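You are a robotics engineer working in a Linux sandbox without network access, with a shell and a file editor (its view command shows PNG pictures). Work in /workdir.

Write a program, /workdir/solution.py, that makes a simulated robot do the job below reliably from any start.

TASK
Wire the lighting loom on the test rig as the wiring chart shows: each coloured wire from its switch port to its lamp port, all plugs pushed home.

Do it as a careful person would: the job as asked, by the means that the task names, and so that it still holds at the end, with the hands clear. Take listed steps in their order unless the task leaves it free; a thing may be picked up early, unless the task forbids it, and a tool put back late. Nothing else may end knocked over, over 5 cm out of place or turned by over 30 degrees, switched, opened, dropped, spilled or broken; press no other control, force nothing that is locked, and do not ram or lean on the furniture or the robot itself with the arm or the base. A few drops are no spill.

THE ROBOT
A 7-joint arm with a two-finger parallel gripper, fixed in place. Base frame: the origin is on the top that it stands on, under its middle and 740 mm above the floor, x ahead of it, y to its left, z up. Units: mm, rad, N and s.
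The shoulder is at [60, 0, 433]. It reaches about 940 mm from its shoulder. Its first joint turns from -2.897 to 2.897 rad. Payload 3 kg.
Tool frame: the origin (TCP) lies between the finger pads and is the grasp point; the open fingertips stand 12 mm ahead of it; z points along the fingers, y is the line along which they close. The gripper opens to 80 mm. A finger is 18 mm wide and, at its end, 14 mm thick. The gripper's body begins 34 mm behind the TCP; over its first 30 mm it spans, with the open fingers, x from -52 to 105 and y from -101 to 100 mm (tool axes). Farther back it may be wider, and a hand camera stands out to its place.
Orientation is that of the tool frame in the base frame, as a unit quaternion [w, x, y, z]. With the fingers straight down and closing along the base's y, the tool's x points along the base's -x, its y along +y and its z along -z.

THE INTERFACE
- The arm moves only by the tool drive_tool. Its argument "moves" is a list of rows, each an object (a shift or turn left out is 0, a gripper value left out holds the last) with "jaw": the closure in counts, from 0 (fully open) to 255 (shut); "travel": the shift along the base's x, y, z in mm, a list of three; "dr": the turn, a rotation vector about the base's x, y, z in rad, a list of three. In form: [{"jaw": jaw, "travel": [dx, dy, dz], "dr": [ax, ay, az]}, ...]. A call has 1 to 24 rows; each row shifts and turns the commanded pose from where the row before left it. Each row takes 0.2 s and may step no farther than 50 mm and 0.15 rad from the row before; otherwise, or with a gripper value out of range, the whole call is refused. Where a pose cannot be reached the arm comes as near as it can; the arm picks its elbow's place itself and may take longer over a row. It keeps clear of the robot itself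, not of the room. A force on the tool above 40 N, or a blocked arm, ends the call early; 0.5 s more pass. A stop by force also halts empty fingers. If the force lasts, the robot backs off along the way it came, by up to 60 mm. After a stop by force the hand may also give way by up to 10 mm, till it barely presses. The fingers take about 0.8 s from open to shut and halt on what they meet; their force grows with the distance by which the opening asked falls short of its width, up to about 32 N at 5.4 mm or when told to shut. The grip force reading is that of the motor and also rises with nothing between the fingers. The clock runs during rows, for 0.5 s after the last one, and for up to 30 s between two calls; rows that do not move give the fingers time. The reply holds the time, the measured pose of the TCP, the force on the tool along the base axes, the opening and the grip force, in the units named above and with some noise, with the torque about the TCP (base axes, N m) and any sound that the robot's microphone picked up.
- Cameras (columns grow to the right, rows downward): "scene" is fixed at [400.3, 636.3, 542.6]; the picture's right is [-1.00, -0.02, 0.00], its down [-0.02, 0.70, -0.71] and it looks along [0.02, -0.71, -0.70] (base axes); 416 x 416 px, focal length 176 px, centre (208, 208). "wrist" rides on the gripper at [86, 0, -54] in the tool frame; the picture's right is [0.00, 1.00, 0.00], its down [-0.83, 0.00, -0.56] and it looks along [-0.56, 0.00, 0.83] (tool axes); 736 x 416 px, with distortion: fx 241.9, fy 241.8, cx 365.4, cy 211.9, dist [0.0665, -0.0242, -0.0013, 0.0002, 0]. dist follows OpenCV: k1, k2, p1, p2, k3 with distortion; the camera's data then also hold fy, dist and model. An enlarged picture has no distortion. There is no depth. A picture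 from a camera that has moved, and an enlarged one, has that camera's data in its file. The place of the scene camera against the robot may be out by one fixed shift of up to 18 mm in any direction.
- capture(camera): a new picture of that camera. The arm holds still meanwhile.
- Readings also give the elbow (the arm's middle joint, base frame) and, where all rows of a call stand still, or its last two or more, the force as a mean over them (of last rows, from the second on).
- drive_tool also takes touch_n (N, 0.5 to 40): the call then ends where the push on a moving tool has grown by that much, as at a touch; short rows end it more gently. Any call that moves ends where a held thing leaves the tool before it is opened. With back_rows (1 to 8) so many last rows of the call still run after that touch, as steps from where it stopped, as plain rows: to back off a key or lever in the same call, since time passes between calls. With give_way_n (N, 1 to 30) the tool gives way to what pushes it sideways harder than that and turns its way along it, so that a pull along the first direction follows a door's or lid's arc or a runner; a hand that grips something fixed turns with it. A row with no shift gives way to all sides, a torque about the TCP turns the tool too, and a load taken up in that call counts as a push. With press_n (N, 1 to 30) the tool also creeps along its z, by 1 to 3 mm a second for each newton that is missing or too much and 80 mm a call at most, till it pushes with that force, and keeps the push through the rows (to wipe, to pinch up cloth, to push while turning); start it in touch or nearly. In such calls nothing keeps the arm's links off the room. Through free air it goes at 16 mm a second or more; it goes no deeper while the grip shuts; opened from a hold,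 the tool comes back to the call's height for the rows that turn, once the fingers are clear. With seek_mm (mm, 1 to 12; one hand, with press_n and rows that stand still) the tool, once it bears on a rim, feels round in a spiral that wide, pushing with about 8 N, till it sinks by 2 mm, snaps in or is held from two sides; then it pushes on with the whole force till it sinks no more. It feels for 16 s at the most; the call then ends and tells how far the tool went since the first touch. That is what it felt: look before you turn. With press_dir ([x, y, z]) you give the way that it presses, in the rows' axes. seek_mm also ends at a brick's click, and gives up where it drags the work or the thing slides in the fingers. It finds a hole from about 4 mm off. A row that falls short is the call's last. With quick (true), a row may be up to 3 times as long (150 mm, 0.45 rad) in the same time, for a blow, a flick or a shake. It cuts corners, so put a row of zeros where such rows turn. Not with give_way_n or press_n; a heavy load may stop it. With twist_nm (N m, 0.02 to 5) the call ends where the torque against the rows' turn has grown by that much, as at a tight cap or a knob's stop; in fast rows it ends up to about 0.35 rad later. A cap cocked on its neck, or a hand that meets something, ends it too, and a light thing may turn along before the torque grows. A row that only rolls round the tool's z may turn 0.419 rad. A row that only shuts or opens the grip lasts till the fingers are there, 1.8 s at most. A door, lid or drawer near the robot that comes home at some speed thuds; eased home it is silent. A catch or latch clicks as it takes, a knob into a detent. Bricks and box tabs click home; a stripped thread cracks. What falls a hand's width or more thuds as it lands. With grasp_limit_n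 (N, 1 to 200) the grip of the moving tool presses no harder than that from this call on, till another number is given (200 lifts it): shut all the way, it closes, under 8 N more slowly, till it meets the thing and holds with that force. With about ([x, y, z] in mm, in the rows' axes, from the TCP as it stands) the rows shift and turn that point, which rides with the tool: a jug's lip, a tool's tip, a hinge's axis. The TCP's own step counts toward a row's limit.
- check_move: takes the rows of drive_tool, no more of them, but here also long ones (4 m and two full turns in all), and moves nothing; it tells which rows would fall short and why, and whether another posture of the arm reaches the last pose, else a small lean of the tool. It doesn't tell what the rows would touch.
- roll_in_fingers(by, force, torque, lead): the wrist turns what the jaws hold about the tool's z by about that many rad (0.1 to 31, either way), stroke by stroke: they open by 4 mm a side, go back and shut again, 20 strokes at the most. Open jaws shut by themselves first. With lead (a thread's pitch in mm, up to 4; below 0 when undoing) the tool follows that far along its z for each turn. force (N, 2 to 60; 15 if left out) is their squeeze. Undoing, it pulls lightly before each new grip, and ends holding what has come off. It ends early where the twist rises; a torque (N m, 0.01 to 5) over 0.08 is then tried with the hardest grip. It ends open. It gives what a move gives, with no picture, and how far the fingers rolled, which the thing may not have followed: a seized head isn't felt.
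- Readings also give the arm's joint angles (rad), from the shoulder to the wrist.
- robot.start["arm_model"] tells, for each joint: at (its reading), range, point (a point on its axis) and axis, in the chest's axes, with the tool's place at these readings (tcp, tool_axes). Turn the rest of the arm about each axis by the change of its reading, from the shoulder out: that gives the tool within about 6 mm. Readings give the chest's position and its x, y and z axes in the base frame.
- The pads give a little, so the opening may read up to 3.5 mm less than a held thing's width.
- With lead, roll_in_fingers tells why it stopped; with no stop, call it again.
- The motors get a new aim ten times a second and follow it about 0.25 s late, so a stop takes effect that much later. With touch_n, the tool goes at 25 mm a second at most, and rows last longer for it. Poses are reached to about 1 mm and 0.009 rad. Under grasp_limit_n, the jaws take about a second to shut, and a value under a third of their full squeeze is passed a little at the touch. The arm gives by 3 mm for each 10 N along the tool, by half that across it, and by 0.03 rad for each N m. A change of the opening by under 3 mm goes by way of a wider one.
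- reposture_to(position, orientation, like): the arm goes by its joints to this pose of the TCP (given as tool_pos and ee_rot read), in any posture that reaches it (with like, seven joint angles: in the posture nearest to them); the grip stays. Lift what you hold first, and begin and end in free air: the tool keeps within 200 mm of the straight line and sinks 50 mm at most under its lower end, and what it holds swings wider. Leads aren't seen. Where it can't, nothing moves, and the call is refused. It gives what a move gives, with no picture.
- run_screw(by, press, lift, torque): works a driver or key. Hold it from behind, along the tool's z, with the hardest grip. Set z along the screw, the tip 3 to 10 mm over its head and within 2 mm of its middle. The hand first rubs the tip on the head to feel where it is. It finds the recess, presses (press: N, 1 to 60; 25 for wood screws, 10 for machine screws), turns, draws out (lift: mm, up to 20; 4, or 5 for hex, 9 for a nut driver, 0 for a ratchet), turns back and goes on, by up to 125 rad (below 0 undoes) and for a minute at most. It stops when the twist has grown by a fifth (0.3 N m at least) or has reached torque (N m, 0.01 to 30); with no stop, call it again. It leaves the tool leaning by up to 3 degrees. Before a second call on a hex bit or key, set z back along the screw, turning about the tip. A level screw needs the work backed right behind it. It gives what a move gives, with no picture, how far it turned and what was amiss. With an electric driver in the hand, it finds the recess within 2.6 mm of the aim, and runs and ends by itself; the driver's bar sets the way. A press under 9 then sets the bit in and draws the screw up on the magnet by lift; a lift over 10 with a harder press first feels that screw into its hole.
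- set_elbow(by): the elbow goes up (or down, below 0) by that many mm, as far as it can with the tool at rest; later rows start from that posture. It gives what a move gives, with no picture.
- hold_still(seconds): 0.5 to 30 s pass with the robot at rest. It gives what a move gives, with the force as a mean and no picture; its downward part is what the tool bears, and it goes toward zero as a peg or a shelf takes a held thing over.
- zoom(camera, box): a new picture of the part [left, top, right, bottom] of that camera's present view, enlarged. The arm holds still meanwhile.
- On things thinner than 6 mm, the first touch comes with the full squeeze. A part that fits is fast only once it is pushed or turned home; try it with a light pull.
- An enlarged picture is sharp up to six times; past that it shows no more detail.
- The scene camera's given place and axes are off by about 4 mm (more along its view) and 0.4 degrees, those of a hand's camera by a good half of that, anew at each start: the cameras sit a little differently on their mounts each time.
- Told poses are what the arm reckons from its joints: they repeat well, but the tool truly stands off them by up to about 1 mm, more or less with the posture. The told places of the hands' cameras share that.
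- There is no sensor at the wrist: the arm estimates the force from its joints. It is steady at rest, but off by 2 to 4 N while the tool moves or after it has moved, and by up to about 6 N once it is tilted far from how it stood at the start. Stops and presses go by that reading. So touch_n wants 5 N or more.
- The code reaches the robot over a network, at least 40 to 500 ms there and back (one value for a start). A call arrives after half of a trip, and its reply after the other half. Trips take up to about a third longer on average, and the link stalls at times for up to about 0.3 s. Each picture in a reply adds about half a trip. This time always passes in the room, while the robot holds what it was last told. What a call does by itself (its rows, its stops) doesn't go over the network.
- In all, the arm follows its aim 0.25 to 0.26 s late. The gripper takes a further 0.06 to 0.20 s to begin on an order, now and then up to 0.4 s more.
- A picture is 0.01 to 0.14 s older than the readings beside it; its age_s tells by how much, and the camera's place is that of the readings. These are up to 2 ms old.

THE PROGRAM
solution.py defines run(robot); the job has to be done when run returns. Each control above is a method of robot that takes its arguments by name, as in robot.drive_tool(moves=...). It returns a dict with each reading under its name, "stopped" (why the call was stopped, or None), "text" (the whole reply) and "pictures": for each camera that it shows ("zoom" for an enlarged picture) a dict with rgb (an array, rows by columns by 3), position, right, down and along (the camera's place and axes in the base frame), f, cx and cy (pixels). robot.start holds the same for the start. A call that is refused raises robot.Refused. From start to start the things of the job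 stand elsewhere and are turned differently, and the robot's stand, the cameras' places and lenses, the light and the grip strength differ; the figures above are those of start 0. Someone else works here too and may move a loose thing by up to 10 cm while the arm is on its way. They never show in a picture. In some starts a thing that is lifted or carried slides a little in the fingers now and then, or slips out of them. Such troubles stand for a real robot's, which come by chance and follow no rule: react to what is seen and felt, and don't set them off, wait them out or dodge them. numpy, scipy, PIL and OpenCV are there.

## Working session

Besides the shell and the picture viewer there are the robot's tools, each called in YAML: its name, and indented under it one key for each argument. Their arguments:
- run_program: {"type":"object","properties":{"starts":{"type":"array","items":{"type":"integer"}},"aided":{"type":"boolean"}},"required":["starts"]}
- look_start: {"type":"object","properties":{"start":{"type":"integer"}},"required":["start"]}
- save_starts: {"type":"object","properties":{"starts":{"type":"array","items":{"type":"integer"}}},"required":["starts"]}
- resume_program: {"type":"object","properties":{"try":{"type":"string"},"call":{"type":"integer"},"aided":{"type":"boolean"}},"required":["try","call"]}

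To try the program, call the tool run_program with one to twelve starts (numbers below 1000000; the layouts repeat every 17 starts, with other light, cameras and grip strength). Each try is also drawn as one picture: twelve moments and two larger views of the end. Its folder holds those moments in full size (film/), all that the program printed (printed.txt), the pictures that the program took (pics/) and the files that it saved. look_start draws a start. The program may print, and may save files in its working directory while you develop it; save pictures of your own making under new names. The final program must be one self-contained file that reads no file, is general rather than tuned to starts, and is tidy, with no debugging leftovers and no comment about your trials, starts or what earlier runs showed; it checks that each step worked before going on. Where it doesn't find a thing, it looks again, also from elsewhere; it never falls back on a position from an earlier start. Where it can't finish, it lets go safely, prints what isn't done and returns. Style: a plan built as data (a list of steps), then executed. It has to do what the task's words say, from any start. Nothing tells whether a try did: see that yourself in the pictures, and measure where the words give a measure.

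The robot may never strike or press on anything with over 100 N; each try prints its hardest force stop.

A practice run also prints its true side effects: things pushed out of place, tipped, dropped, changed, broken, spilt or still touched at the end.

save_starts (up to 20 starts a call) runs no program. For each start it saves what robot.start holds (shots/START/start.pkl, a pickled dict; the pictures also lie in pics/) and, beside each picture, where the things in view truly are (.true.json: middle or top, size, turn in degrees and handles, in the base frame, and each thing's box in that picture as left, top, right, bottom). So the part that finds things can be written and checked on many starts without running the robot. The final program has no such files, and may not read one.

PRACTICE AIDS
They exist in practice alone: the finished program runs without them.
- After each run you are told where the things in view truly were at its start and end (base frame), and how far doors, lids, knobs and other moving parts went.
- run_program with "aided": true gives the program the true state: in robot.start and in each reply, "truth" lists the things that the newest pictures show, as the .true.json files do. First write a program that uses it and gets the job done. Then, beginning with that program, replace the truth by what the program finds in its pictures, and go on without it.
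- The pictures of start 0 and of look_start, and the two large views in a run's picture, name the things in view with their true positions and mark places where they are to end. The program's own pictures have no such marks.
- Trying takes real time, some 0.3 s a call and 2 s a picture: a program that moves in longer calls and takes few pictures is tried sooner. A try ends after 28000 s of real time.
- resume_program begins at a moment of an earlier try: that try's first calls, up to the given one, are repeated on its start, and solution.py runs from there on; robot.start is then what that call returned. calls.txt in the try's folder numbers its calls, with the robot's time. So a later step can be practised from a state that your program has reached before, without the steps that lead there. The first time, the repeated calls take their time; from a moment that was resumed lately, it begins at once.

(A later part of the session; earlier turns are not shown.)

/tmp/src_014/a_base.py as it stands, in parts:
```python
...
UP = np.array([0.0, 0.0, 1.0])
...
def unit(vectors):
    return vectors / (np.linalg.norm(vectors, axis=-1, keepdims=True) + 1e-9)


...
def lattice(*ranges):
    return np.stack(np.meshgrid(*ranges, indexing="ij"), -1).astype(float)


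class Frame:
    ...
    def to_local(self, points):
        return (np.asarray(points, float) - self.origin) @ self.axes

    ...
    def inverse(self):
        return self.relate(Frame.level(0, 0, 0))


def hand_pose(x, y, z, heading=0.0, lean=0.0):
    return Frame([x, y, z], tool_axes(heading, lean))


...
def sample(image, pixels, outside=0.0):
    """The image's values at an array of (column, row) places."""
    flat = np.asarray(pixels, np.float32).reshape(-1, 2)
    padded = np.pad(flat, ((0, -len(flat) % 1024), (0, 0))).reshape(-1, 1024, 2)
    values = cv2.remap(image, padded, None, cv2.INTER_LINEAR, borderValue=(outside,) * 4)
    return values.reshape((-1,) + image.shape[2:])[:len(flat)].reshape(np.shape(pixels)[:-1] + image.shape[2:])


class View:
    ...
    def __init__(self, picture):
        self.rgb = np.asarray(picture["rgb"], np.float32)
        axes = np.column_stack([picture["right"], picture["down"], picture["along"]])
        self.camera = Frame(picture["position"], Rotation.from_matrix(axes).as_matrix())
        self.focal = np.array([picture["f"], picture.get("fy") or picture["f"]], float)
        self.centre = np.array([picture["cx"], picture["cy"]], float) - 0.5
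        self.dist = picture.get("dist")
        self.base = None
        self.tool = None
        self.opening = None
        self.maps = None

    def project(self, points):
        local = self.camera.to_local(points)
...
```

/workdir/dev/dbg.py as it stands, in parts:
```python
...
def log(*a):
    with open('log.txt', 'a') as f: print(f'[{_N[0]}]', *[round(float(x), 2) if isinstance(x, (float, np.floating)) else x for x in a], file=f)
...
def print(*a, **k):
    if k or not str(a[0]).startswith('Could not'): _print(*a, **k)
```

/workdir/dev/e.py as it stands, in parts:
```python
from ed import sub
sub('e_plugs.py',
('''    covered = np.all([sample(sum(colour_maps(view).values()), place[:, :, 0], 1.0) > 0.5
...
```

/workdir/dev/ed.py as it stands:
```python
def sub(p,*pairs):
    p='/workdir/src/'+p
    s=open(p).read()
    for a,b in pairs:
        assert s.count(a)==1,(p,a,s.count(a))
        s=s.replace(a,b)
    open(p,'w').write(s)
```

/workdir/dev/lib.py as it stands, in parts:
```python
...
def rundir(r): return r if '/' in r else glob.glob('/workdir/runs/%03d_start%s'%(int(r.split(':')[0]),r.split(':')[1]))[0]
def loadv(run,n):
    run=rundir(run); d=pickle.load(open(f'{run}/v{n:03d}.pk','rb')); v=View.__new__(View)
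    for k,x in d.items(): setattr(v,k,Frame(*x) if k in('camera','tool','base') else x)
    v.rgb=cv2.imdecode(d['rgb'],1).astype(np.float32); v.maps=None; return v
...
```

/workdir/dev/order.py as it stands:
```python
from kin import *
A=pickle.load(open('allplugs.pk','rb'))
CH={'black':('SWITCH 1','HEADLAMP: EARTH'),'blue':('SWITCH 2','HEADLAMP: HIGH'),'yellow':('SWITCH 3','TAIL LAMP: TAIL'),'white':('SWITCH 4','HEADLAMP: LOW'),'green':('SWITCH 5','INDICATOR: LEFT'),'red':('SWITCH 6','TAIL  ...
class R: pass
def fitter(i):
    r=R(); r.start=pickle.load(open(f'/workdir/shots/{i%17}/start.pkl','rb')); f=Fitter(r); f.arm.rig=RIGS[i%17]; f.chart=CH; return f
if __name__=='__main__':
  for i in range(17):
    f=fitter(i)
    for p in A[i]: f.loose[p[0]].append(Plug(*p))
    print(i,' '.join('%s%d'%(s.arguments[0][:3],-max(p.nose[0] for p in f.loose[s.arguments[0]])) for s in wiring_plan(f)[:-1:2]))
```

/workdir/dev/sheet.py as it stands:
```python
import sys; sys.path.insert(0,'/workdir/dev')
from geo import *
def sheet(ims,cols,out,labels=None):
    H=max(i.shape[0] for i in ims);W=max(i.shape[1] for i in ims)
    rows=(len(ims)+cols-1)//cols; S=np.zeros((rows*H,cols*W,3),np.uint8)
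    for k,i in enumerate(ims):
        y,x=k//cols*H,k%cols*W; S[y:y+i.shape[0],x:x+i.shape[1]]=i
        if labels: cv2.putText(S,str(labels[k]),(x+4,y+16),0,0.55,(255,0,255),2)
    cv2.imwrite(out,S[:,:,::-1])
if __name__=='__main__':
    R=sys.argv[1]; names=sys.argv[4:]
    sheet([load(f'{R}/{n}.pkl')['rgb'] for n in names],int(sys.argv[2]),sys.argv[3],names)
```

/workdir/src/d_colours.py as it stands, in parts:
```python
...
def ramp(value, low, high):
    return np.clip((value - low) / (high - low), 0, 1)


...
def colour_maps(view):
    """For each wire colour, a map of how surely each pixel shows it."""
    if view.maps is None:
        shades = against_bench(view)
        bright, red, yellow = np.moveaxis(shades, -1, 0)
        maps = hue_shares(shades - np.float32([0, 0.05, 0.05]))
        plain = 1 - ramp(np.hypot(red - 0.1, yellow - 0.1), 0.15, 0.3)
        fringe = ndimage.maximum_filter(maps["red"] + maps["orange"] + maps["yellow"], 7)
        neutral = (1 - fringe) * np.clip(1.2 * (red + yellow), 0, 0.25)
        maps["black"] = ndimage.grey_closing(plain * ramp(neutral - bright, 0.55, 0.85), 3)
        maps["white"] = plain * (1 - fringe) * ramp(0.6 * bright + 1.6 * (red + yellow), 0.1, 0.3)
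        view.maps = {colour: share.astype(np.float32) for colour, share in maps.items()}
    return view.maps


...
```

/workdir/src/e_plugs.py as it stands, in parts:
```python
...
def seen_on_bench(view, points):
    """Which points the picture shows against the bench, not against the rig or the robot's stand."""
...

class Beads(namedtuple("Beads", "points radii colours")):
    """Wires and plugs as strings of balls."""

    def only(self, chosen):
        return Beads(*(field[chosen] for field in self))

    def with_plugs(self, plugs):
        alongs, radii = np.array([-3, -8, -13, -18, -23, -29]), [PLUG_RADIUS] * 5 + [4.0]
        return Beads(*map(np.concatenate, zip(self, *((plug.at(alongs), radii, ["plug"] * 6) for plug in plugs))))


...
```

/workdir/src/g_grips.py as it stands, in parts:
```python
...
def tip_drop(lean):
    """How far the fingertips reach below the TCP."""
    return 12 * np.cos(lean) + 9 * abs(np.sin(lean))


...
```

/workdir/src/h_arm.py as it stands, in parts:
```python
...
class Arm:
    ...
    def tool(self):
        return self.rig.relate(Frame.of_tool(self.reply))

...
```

```bash
cd /workdir/dev; python3 gt.py 18:32,136,black,213,2,HIGH,LOW,4 18:32,140,black,221,2,HIGH,LOW,4 18:32,156,black,232,2,HIGH,LOW,4 18:25,55,black,201,LOW,4,1 18:29,31,black,119,2,HIGH,EARTH 18:29,80,yellow,-8,2,4,6 | cut -c1-110
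```

```text
18:32 136 bla(-60,213,4.6 h-1 p0.03) 209 time 0.6 0.7
    wire 8.0 [-141.3   212.59   12.3 ] h-0.04 l0.00 12 None -> [-156.06  213.24   10.2 ] [ 1. -0.]
    leaning 26.1 [-81.06 213.35  15.32] h-0.02 l0.30 20.0 [ 8. -8.  0.] -> [-60.06 169.24   9.3 ] [ 1. -0.]
    upright 29.1 [-78.06 213.29  13.2 ] h-0.02 l0.00 20.0 [ 8. -8.  0.] -> [-60.06 169.24   9.3 ] [ 1. -0.]
    shallow 30.1 [-78.06 213.29  16.3 ] h-0.02 l0.00 20.0 [ 8. -8.  0.] -> [-60.06 169.24   7.5 ] [ 1. -0.]
18:32 140 bla(-173,221,8.1 h19 p0.13) 329 time 0.6 0.1
    wire 7.3 [-224.39  207.57   12.3 ] h-0.01 l0.00 12 None -> [-204.08  244.53   14.77] [ 0.99 -0.  ]
    shallow 10.1 [-189.76  215.56   18.19] h0.03 l0.00 27.2 None -> [-172.08  244.53    9.48] [ 0.99 -0.  ]
    leaning 11.8 [-192.57  214.59   15.6 ] h-0.12 l0.36 30.8 None -> [-172.08  244.53   13.87] [0.99 0.  ]
    upright 28.0 [-189.76  215.56   15.19] h0.33 l0.00 20.0 None -> [-172.08  244.53   11.88] [ 0.99 -0.  ]
18:32 156 bla(-191,233,5.0 h-16 p-0.00) 390 time 0.6 0.1
    wire 7.6 [-253.36  242.96   14.05] h0.13 l0.00 12 None -> [-222.56  204.8     8.45] [ 1. -0.]
    leaning 25.0 [-211.31  238.5    15.32] h-0.29 l0.30 20.0 None -> [-190.56  212.8     9.3 ] [1. 0.]
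    upright 28.0 [-208.43  237.65   13.2 ] h-0.29 l0.00 20.0 None -> [-190.56  212.8     9.3 ] [ 1. -0.]
    shallow 29.0 [-208.43  237.65   16.3 ] h-0.29 l0.00 20.0 None -> [-190.56  212.8     7.5 ] [ 1. -0.]
18:25 55 bla(-85,201,4.8 h27 p-0.03) 217 time 0.6 0.7
    wire 8.4 [-171.56  153.73   12.3 ] h0.70 l0.00 12 None -> [-127.02  130.59   10.2 ] [1. 0.]
    leaning 23.3 [-99.8  193.67  15.32] h1.17 l0.30 36.8 [  0. -24.   0.] -> [-60.   166.59   9.3 ] [ 1. -0.]
    upright 29.3 [-100.69  193.22   13.2 ] h0.47 l0.00 20.0 [16. -4.  0.] -> [-60.   166.59   9.3 ] [ 1. -0.]
    shallow 30.3 [-100.69  193.22   16.3 ] h0.47 l0.00 20.0 [16. -4.  0.] -> [-60.   166.59   7.5 ] [ 1. -0.]
18:29 31 bla(-92,118,5.7 h-9 p-0.06) 307 time 0.6 1.2
    wire 11.8 [-181.04  149.45   14.66] h-0.60 l0.35 12 None -> [-119.39  176.92   10.2 ] [ 1. -0.]
    leaning 26.2 [-112.3   121.91   15.32] h-0.17 l0.30 20.0 [ 8. 12.  0.] -> [-71.39 148.92   9.3 ] [1. 0.]
    upright 29.3 [-109.35  121.41   13.2 ] h-0.17 l0.00 20.0 [ 4. 16.  0.] -> [-71.39 148.92   9.3 ] [ 1. -0.]
    shallow 30.3 [-109.35  121.41   16.3 ] h-0.17 l0.00 20.0 [ 4. 16.  0.] -> [-71.39 148.92   7.5 ] [ 1. -0.]
18:29 80 yel(-82,-8,7.0 h-55 p0.01) 144 time 0.6 0.2
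    wire 8.5 [-146.28   71.57   12.3 ] h-0.73 l0.00 12 None -> [-147.96   60.51   10.2 ] [1. 0.]
    shallow 8.9 [-92.7    6.95  16.3 ] h-0.65 l0.00 27.2 [-4.  0.  0.] -> [-71.96 -11.49   7.5 ] [1. 0.]
    upright 11.7 [-92.7    6.95  13.2 ] h-0.65 l0.00 27.2 [-4.  0.  0.] -> [-71.96 -11.49   9.3 ] [1. 0.]
    leaning 14.1 [-94.43   9.4   15.32] h-0.65 l0.30 27.2 [-4.  0.  0.] -> [-71.96 -11.49   9.3 ] [1. 0.]
```

View /tmp/a.png

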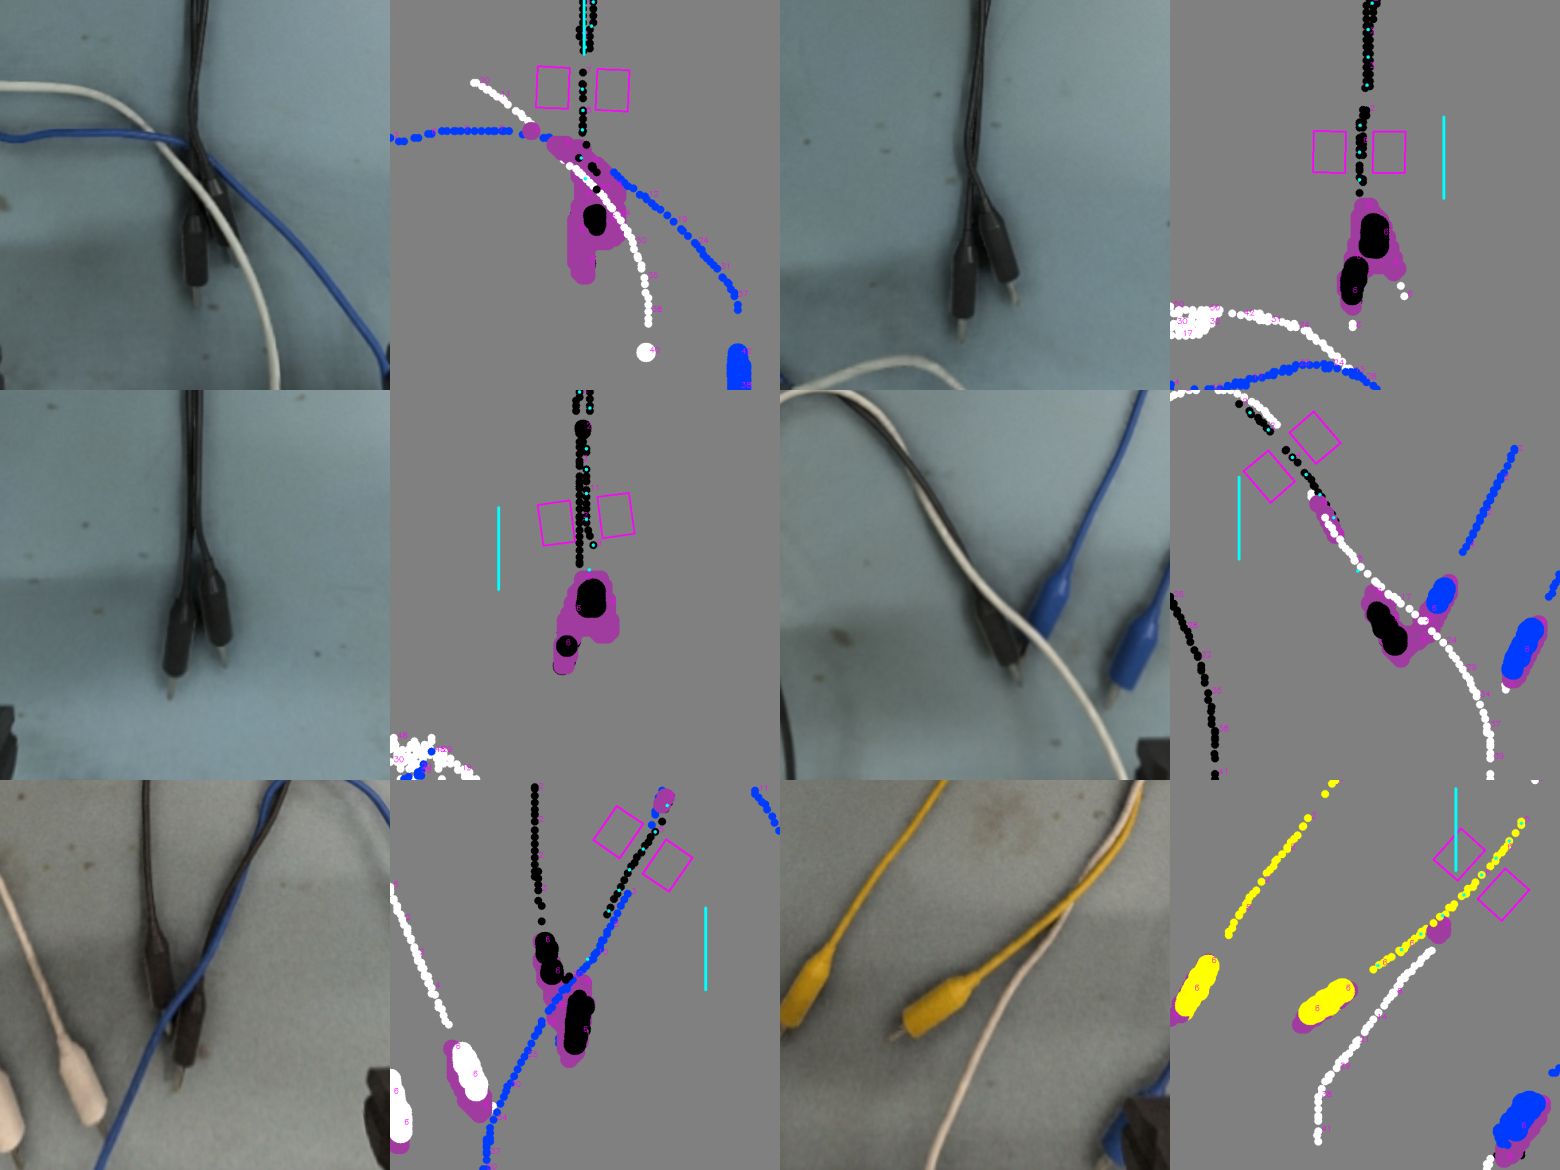

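```bash
cd /workdir; grep -A4 "^\[32\] grip" runs/018_start32/log.txt | cut -c1-150; grep -h -A5 "grip wire" runs/01[4-8]*/log.txt | grep -E "shut|pop" | awk '{print ($2=="shut")?$3:"POP"}' | tr '\n' ' '; cd dev; cat > cr.py <<'E'
from order import *
print(RG.T)
def j6(f,pose):
    x,y,z=pose.to_local(f.arm.rig.to_local(f.arm.shoulder)); a,b=np.hypot(x,y)-88,-z-207; d=np.hypot(a,b)
    return round(np.arctan2(a,b)-np.arccos((d*d+392.8**2-326.6**2)/(2*d*392.8))-0.2116,3),round(d)
for s,p,h,l in [(28,(-100.8,-294.1,34.4),-.3,.3),(28,(-161.7,-287.3,31.8),-.8,0),(25,(-83.5,-344.4,75),-.31,.3),(25,(-99.4,-305.1,32.9),-.31,.3),(25,(-110.5,-289.1,32.8),-.24,.3),(18,(-171.8,-141.5,67.6),.15,.35),(25,(-82,-345,13),-.31,0)]:
    f=fitter(s); f.arm.rig=loadv(f'18:{s}',20).base.inverse(); print(s,j6(f,hand_pose(*p,h,l)),f.arm.rig.to_local(f.arm.shoulder))
E
python3 cr.py
```

```text
[32] grip leaning cost 0.0 [-21.   -0.    9.8] skew 0.00 lean 0.30 20.0 None refused 0
[33]   down [ 0.2 -1.4  1.9] [-0.8 -0.8  1.5]
[33] TROUBLE plug the red wire into SWITCH 6 a finger came down on something
[33] ===== red SWITCH 6 184.0 [ 0.5  0.6 -0.4  2.8  0.  -0.5  0.8]
[36] inspect red(-40,-185,6.2 h7 p0.01)
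2.0 1.4 1.1 9.8 2.4 2.4 2.4 10.8 1.5 2.0 2.9 0.0 0.0 1.1 1.1 1.1 10.3 0.0 0.0 1.6 1.6 2.2 2.2 10.4 2.6 2.0 10.3 3.1 3.1 1.4 2.8 1.6 3.1 0.0 0.0 0.0 0.0 0.0 3.0 2.6 1.6 1.9 1.6 POP 1.6 1.7 1.7 1.7 2.8 POP 2.7 1.9 1.2 2.0 2.3 2.6 2.3 POP 1.3 2.8 2.0 1.7 3.0 3.0 10.0 1.6 2.4 1.1 1.6 2.1 POP 2.3 POP 1.3 2.0 2.9 1.9 2.6 POP 2.9 2.9 2.9 2.6 3.2 0.0 [[-2.86 -1.73 -2.86  0.1  -2.86 -0.58 -3.65]
 [ 2.86  1.73  2.86  3.04  2.86  3.12  2.08]]
28 (np.float64(-0.579), 250) [-270.31 -482.6   433.  ]
28 (np.float64(-0.582), 237) [-270.31 -482.6   433.  ]
25 (np.float64(-0.587), 234) [-331.04 -481.63  433.  ]
25 (np.float64(-0.575), 272) [-331.04 -481.63  433.  ]
25 (np.float64(-0.573), 273) [-331.04 -481.63  433.  ]
18 (np.float64(-0.04), 341) [-182.95 -532.63  432.8 ]
25 (np.float64(-0.422), 289) [-331.04 -481.63  433.  ]
```

```bash
cd /workdir; wc -l src/*.py | tail -1; python3 - <<'E'
import glob,re
for d in sorted(glob.glob('/workdir/runs/01[68]_start*')):
    L=open(d+'/log.txt').read().split('\n')
    for i,l in enumerate(L):
        if 'grip wire' in l:
            nxt=' '.join(L[i+1:i+7]).split('inspect')[0]
            m=re.search(r'shut ([\d.]+)',nxt)
            if m: print('%d:%s=%d'%(int(d.split('/')[-1][:3]),d.split('start')[1],int(l[1:l.index(']')])+1),m[1],'POP' if ' pop' in nxt else '',end=' | ')
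E
```

```text
 1469 total
16:1=29 3.1  | 16:1=33 3.1  | 16:12=40 1.4  | 16:12=64 2.8  | 16:4=51 1.6  | 16:4=84 3.1  | 16:7=113 0.0  | 16:7=117 0.0  | 16:7=121 0.0  | 16:7=131 0.0  | 16:7=135 0.0  | 16:7=139 3.0  | 18:18=28 2.6  | 18:18=37 1.6  | 18:18=139 1.9  | 18:18=159 1.6 POP | 18:18=174 1.6  | 18:19=53 1.7  | 18:19=89 1.7  | 18:19=139 1.7  | 18:19=167 2.8 POP | 18:20=90 2.7  | 18:21=57 1.9  | 18:21=76 1.2  | 18:22=76 2.0  | 18:22=85 2.3  | 18:24=97 2.6  | 18:25=56 2.3 POP | 18:25=83 1.3  | 18:27=37 2.8  | 18:27=70 2.0  | 18:27=102 1.7  | 18:28=69 3.0  | 18:28=80 3.0  | 18:28=120 10.0  | 18:28=142 1.6  | 18:28=149 2.4  | 18:28=160 1.1  | 18:29=23 1.6  | 18:29=32 2.1 POP | 18:29=81 2.3 POP | 18:29=130 1.3  | 18:30=73 2.0  | 18:32=64 2.9  | 18:32=113 1.9  | 18:32=133 2.6 POP | 18:32=137 2.9  | 18:32=141 2.9  | 18:32=157 2.9  | 18:32=215 2.6  | 18:32=231 3.2  | 18:32=277 0.0  | 
```

```bash
cd /workdir/dev; cat > wg.py <<'E'
from lib import *
C='16:1=29 16:12=64 16:4=84 16:7=139 18:18=28 18:18=37 18:18=139 18:18=159 18:19=53 18:19=89 18:19=167 18:20=90 18:21=57 18:22=76 18:22=85 18:24=97 18:25=56 18:27=37 18:27=70 18:28=69 18:28=149 18:29=23 18:29=32 18:29=81 18:30=73 18:32=64 18:32=113 18:32=133 18:32=137 18:32=141 18:32=157 18:25=83'.split()
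if __name__=='__main__':
    ims=[]
    for c in C:
        r,n=c.split('='); v=loadv(r,int(n)); o=v.tool.origin*[1,1,0]+[0,0,3]; s=v.tool.axes[:,1]; a=np.cross(s,UP)
        g=lattice(np.arange(-32,16,.25),np.arange(-24,24,.25))@[a,s]+o
        ims.append(sample(v.rgb,v.project(g)).astype(np.uint8))
    sheet(ims,8,'/tmp/a.png',C)
E
python3 wg.py
```

```text
(no output)
```

View /tmp/a.png

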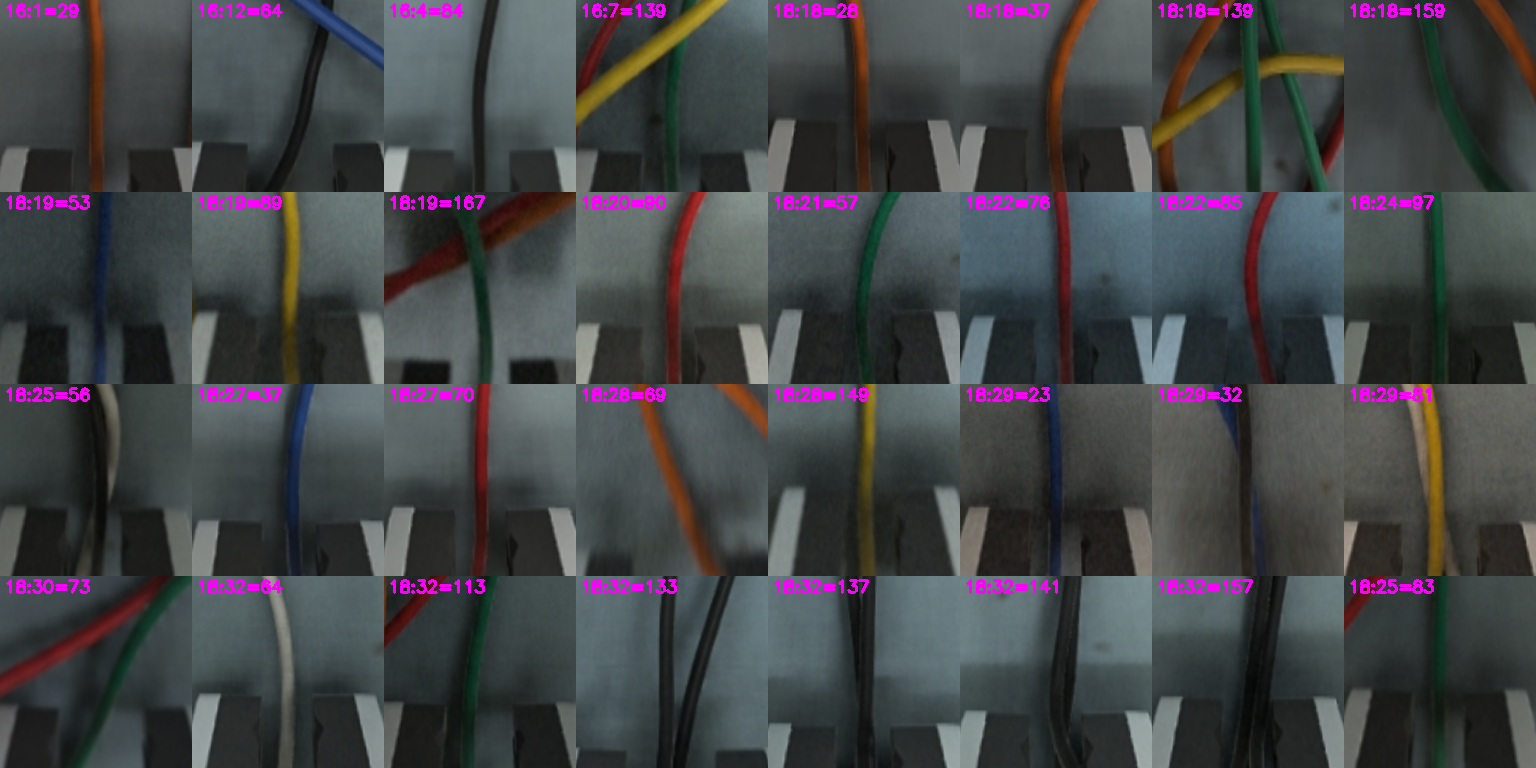

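```bash
cd /workdir/dev; cat > wg2.py <<'E'
from wg import *
def girth(views,point,course,colour):
    out=[]
    for view in views:
        side=unit(np.cross(course,point-view.camera.origin))
        P=point+lattice(np.arange(-16,17,2),np.arange(-7.5,7.6,0.5))@[course,side]
        m=colour_maps(view); px=view.project(P)
        if seen_on_bench(view,P).all():
            out.append((np.minimum(sample(sum(m.values()),px),1).mean()*15.5, sample(sum(v for k,v in m.items() if k!=colour),px).mean()*15.5))
    return np.array(out).T
for c in C:
    r,n=c.split('='); n=int(n); v=loadv(r,n); lean=np.arccos(-v.tool.axes[2,2]); o=v.tool.origin-[0,0,tip_drop(lean)+4.5]; a=np.cross(v.tool.axes[:,1],UP)
    L=open(rundir(r)+'/log.txt').read(); col=L[:L.index(f'[{n-1}] grip wire')].split('===== ')[-1].split()[0]
    g=girth([loadv(r,k) for k in(n-3,n-2,n-1)],o,a,col)
    print(c,col,*g.round(1),'DOUBLE'*(c in '18:25=56 18:29=32 18:29=81 18:32=133 18:32=137 18:32=141 18:32=157'.split()))
E
python3 wg2.py
```

```text
16:1=29 orange [3.4] [0.] 
16:12=64 black [3.1 2.9 3.2] [0. 0. 0.] 
16:4=84 black [2.7 2.6 2.8] [0. 0. 0.] 
16:7=139 green [3.2 3.9 3.6] [0.  0.1 0. ] 
18:18=28 orange [3.6] [0.] 
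18:18=37 orange [3.7 4.  3.7] [0.2 0.1 0. ] 
18:18=139 green [3.6 3.8 4. ] [0.  0.1 0.5] 
18:18=159 green [ 4.   6.8 10. ] [0.6 2.8 5. ] 
18:19=53 blue [3.1] [0.] 
18:19=89 yellow [3.5] [0.] 
18:19=167 green [3.4 3.5 3.4] [0. 0. 0.] 
18:20=90 red [3.6] [0.] 
18:21=57 green [3.4] [0.] 
18:22=76 red [3.3] [0.] 
18:22=85 red [3.3] [0.] 
18:24=97 green [3.6 3.5 3.6] [0.2 0.  0. ] 
18:25=56 black [5.4] [1.9] DOUBLE
18:27=37 blue [3.7 3.6 3.6] [0.3 0.  0. ] 
18:27=70 red [3.3] [0.] 
18:28=69 orange [3.3] [0.1] 
18:28=149 yellow [3.4 3.5 3.4] [0. 0. 0.] 
18:29=23 blue [3.9 3.3 3.9] [0.7 0.  0.5] 
18:29=32 black [4.5 4.5 4.9] [1.3 1.4 2.1] DOUBLE
18:29=81 yellow [3.7 3.7 4.1] [0.3 0.2 0.3] DOUBLE
18:30=73 green [3.3 3.8 5.1] [0.  0.  1.8] 
18:32=64 white [3.2 3.6 3.7] [0. 0. 0.] 
18:32=113 green [3.6 3.8 3.9] [0.2 0.  0. ] 
18:32=133 black [5.  4.8 6.1] [0.3 0.1 0.1] DOUBLE
18:32=137 black [4.9] [0.] DOUBLE
18:32=141 black [5.2 6.4 7. ] [0.  0.  0.1] DOUBLE
18:32=157 black [6.7 6.7 4.3] [0. 0. 0.] DOUBLE
18:25=83 green [3.1 3.3 3.4] [0. 0. 0.] 
```

```bash
cd /workdir/dev; python3 - <<'E'
from ed import sub
sub('a_base.py',("        self.maps = None\n","        self.maps = None\n        self.cover = None\n"))
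sub('d_colours.py',('''    """For each wire colour, a map of how surely each pixel shows it."""''','''    """For each wire colour, a map of how surely each pixel shows it; also notes what covers the bench at all."""'''),
("    return view.maps\n","        view.cover = np.float32(np.minimum(sum(maps.values()) + ramp(bright, 0.12, 0.25), 1))\n    return view.maps\n"))
sub('e_plugs.py',('''class Beads(''','''def girth(views, point, course):
    """The greatest width with which a stretch of wire shows; more than a wire's where a second one runs along it."""
    widths = [0.0]
    for view in views:
        side = unit(np.cross(course, point - view.camera.origin))
        patch = point + lattice(np.arange(-16, 17, 2), np.arange(-7.5, 7.6, 0.5)) @ [course, side]
        rows = patch[seen_on_bench(view, patch).all(1)]
        if len(rows) > 6:
            widths.append(0.5 * sample(view.cover, view.project(rows)).sum(1).mean())
    return max(widths)


class Beads('''))
E
cat > wg2.py <<'E'
from wg import *
for c in C:
    r,n=c.split('='); n=int(n); v=loadv(r,n); lean=np.arccos(-v.tool.axes[2,2]); o=v.tool.origin-[0,0,tip_drop(lean)+4.5]; a=np.cross(v.tool.axes[:,1],UP)
    V=[loadv(r,k) for k in(n-3,n-2,n-1)]; [colour_maps(v) for v in V]
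    print(c,round(float(girth(V,o,a)),1),'DOUBLE'*(c in '18:25=56 18:29=32 18:29=81 18:32=133 18:32=137 18:32=141 18:32=157'.split()),end='| ')
E
python3 wg2.py
```

```text
16:1=29 3.5 | 16:12=64 3.2 | 16:4=84 2.8 | 16:7=139 3.9 | 18:18=28 3.6 | 18:18=37 4.0 | 18:18=139 4.2 | 18:18=159 10.0 | 18:19=53 3.3 | 18:19=89 3.5 | 18:19=167 3.5 | 18:20=90 3.6 | 18:21=57 3.4 | 18:22=76 3.5 | 18:22=85 3.6 | 18:24=97 3.6 | 18:25=56 6.0 DOUBLE| 18:27=37 3.7 | 18:27=70 3.4 | 18:28=69 3.3 | 18:28=149 3.5 | 18:29=23 3.9 | 18:29=32 4.9 DOUBLE| 18:29=81 4.5 DOUBLE| 18:30=73 5.1 | 18:32=64 3.7 | 18:32=113 3.9 | 18:32=133 6.1 DOUBLE| 18:32=137 5.4 DOUBLE| 18:32=141 7.0 DOUBLE| 18:32=157 6.7 DOUBLE| 18:25=83 3.4 | 
```

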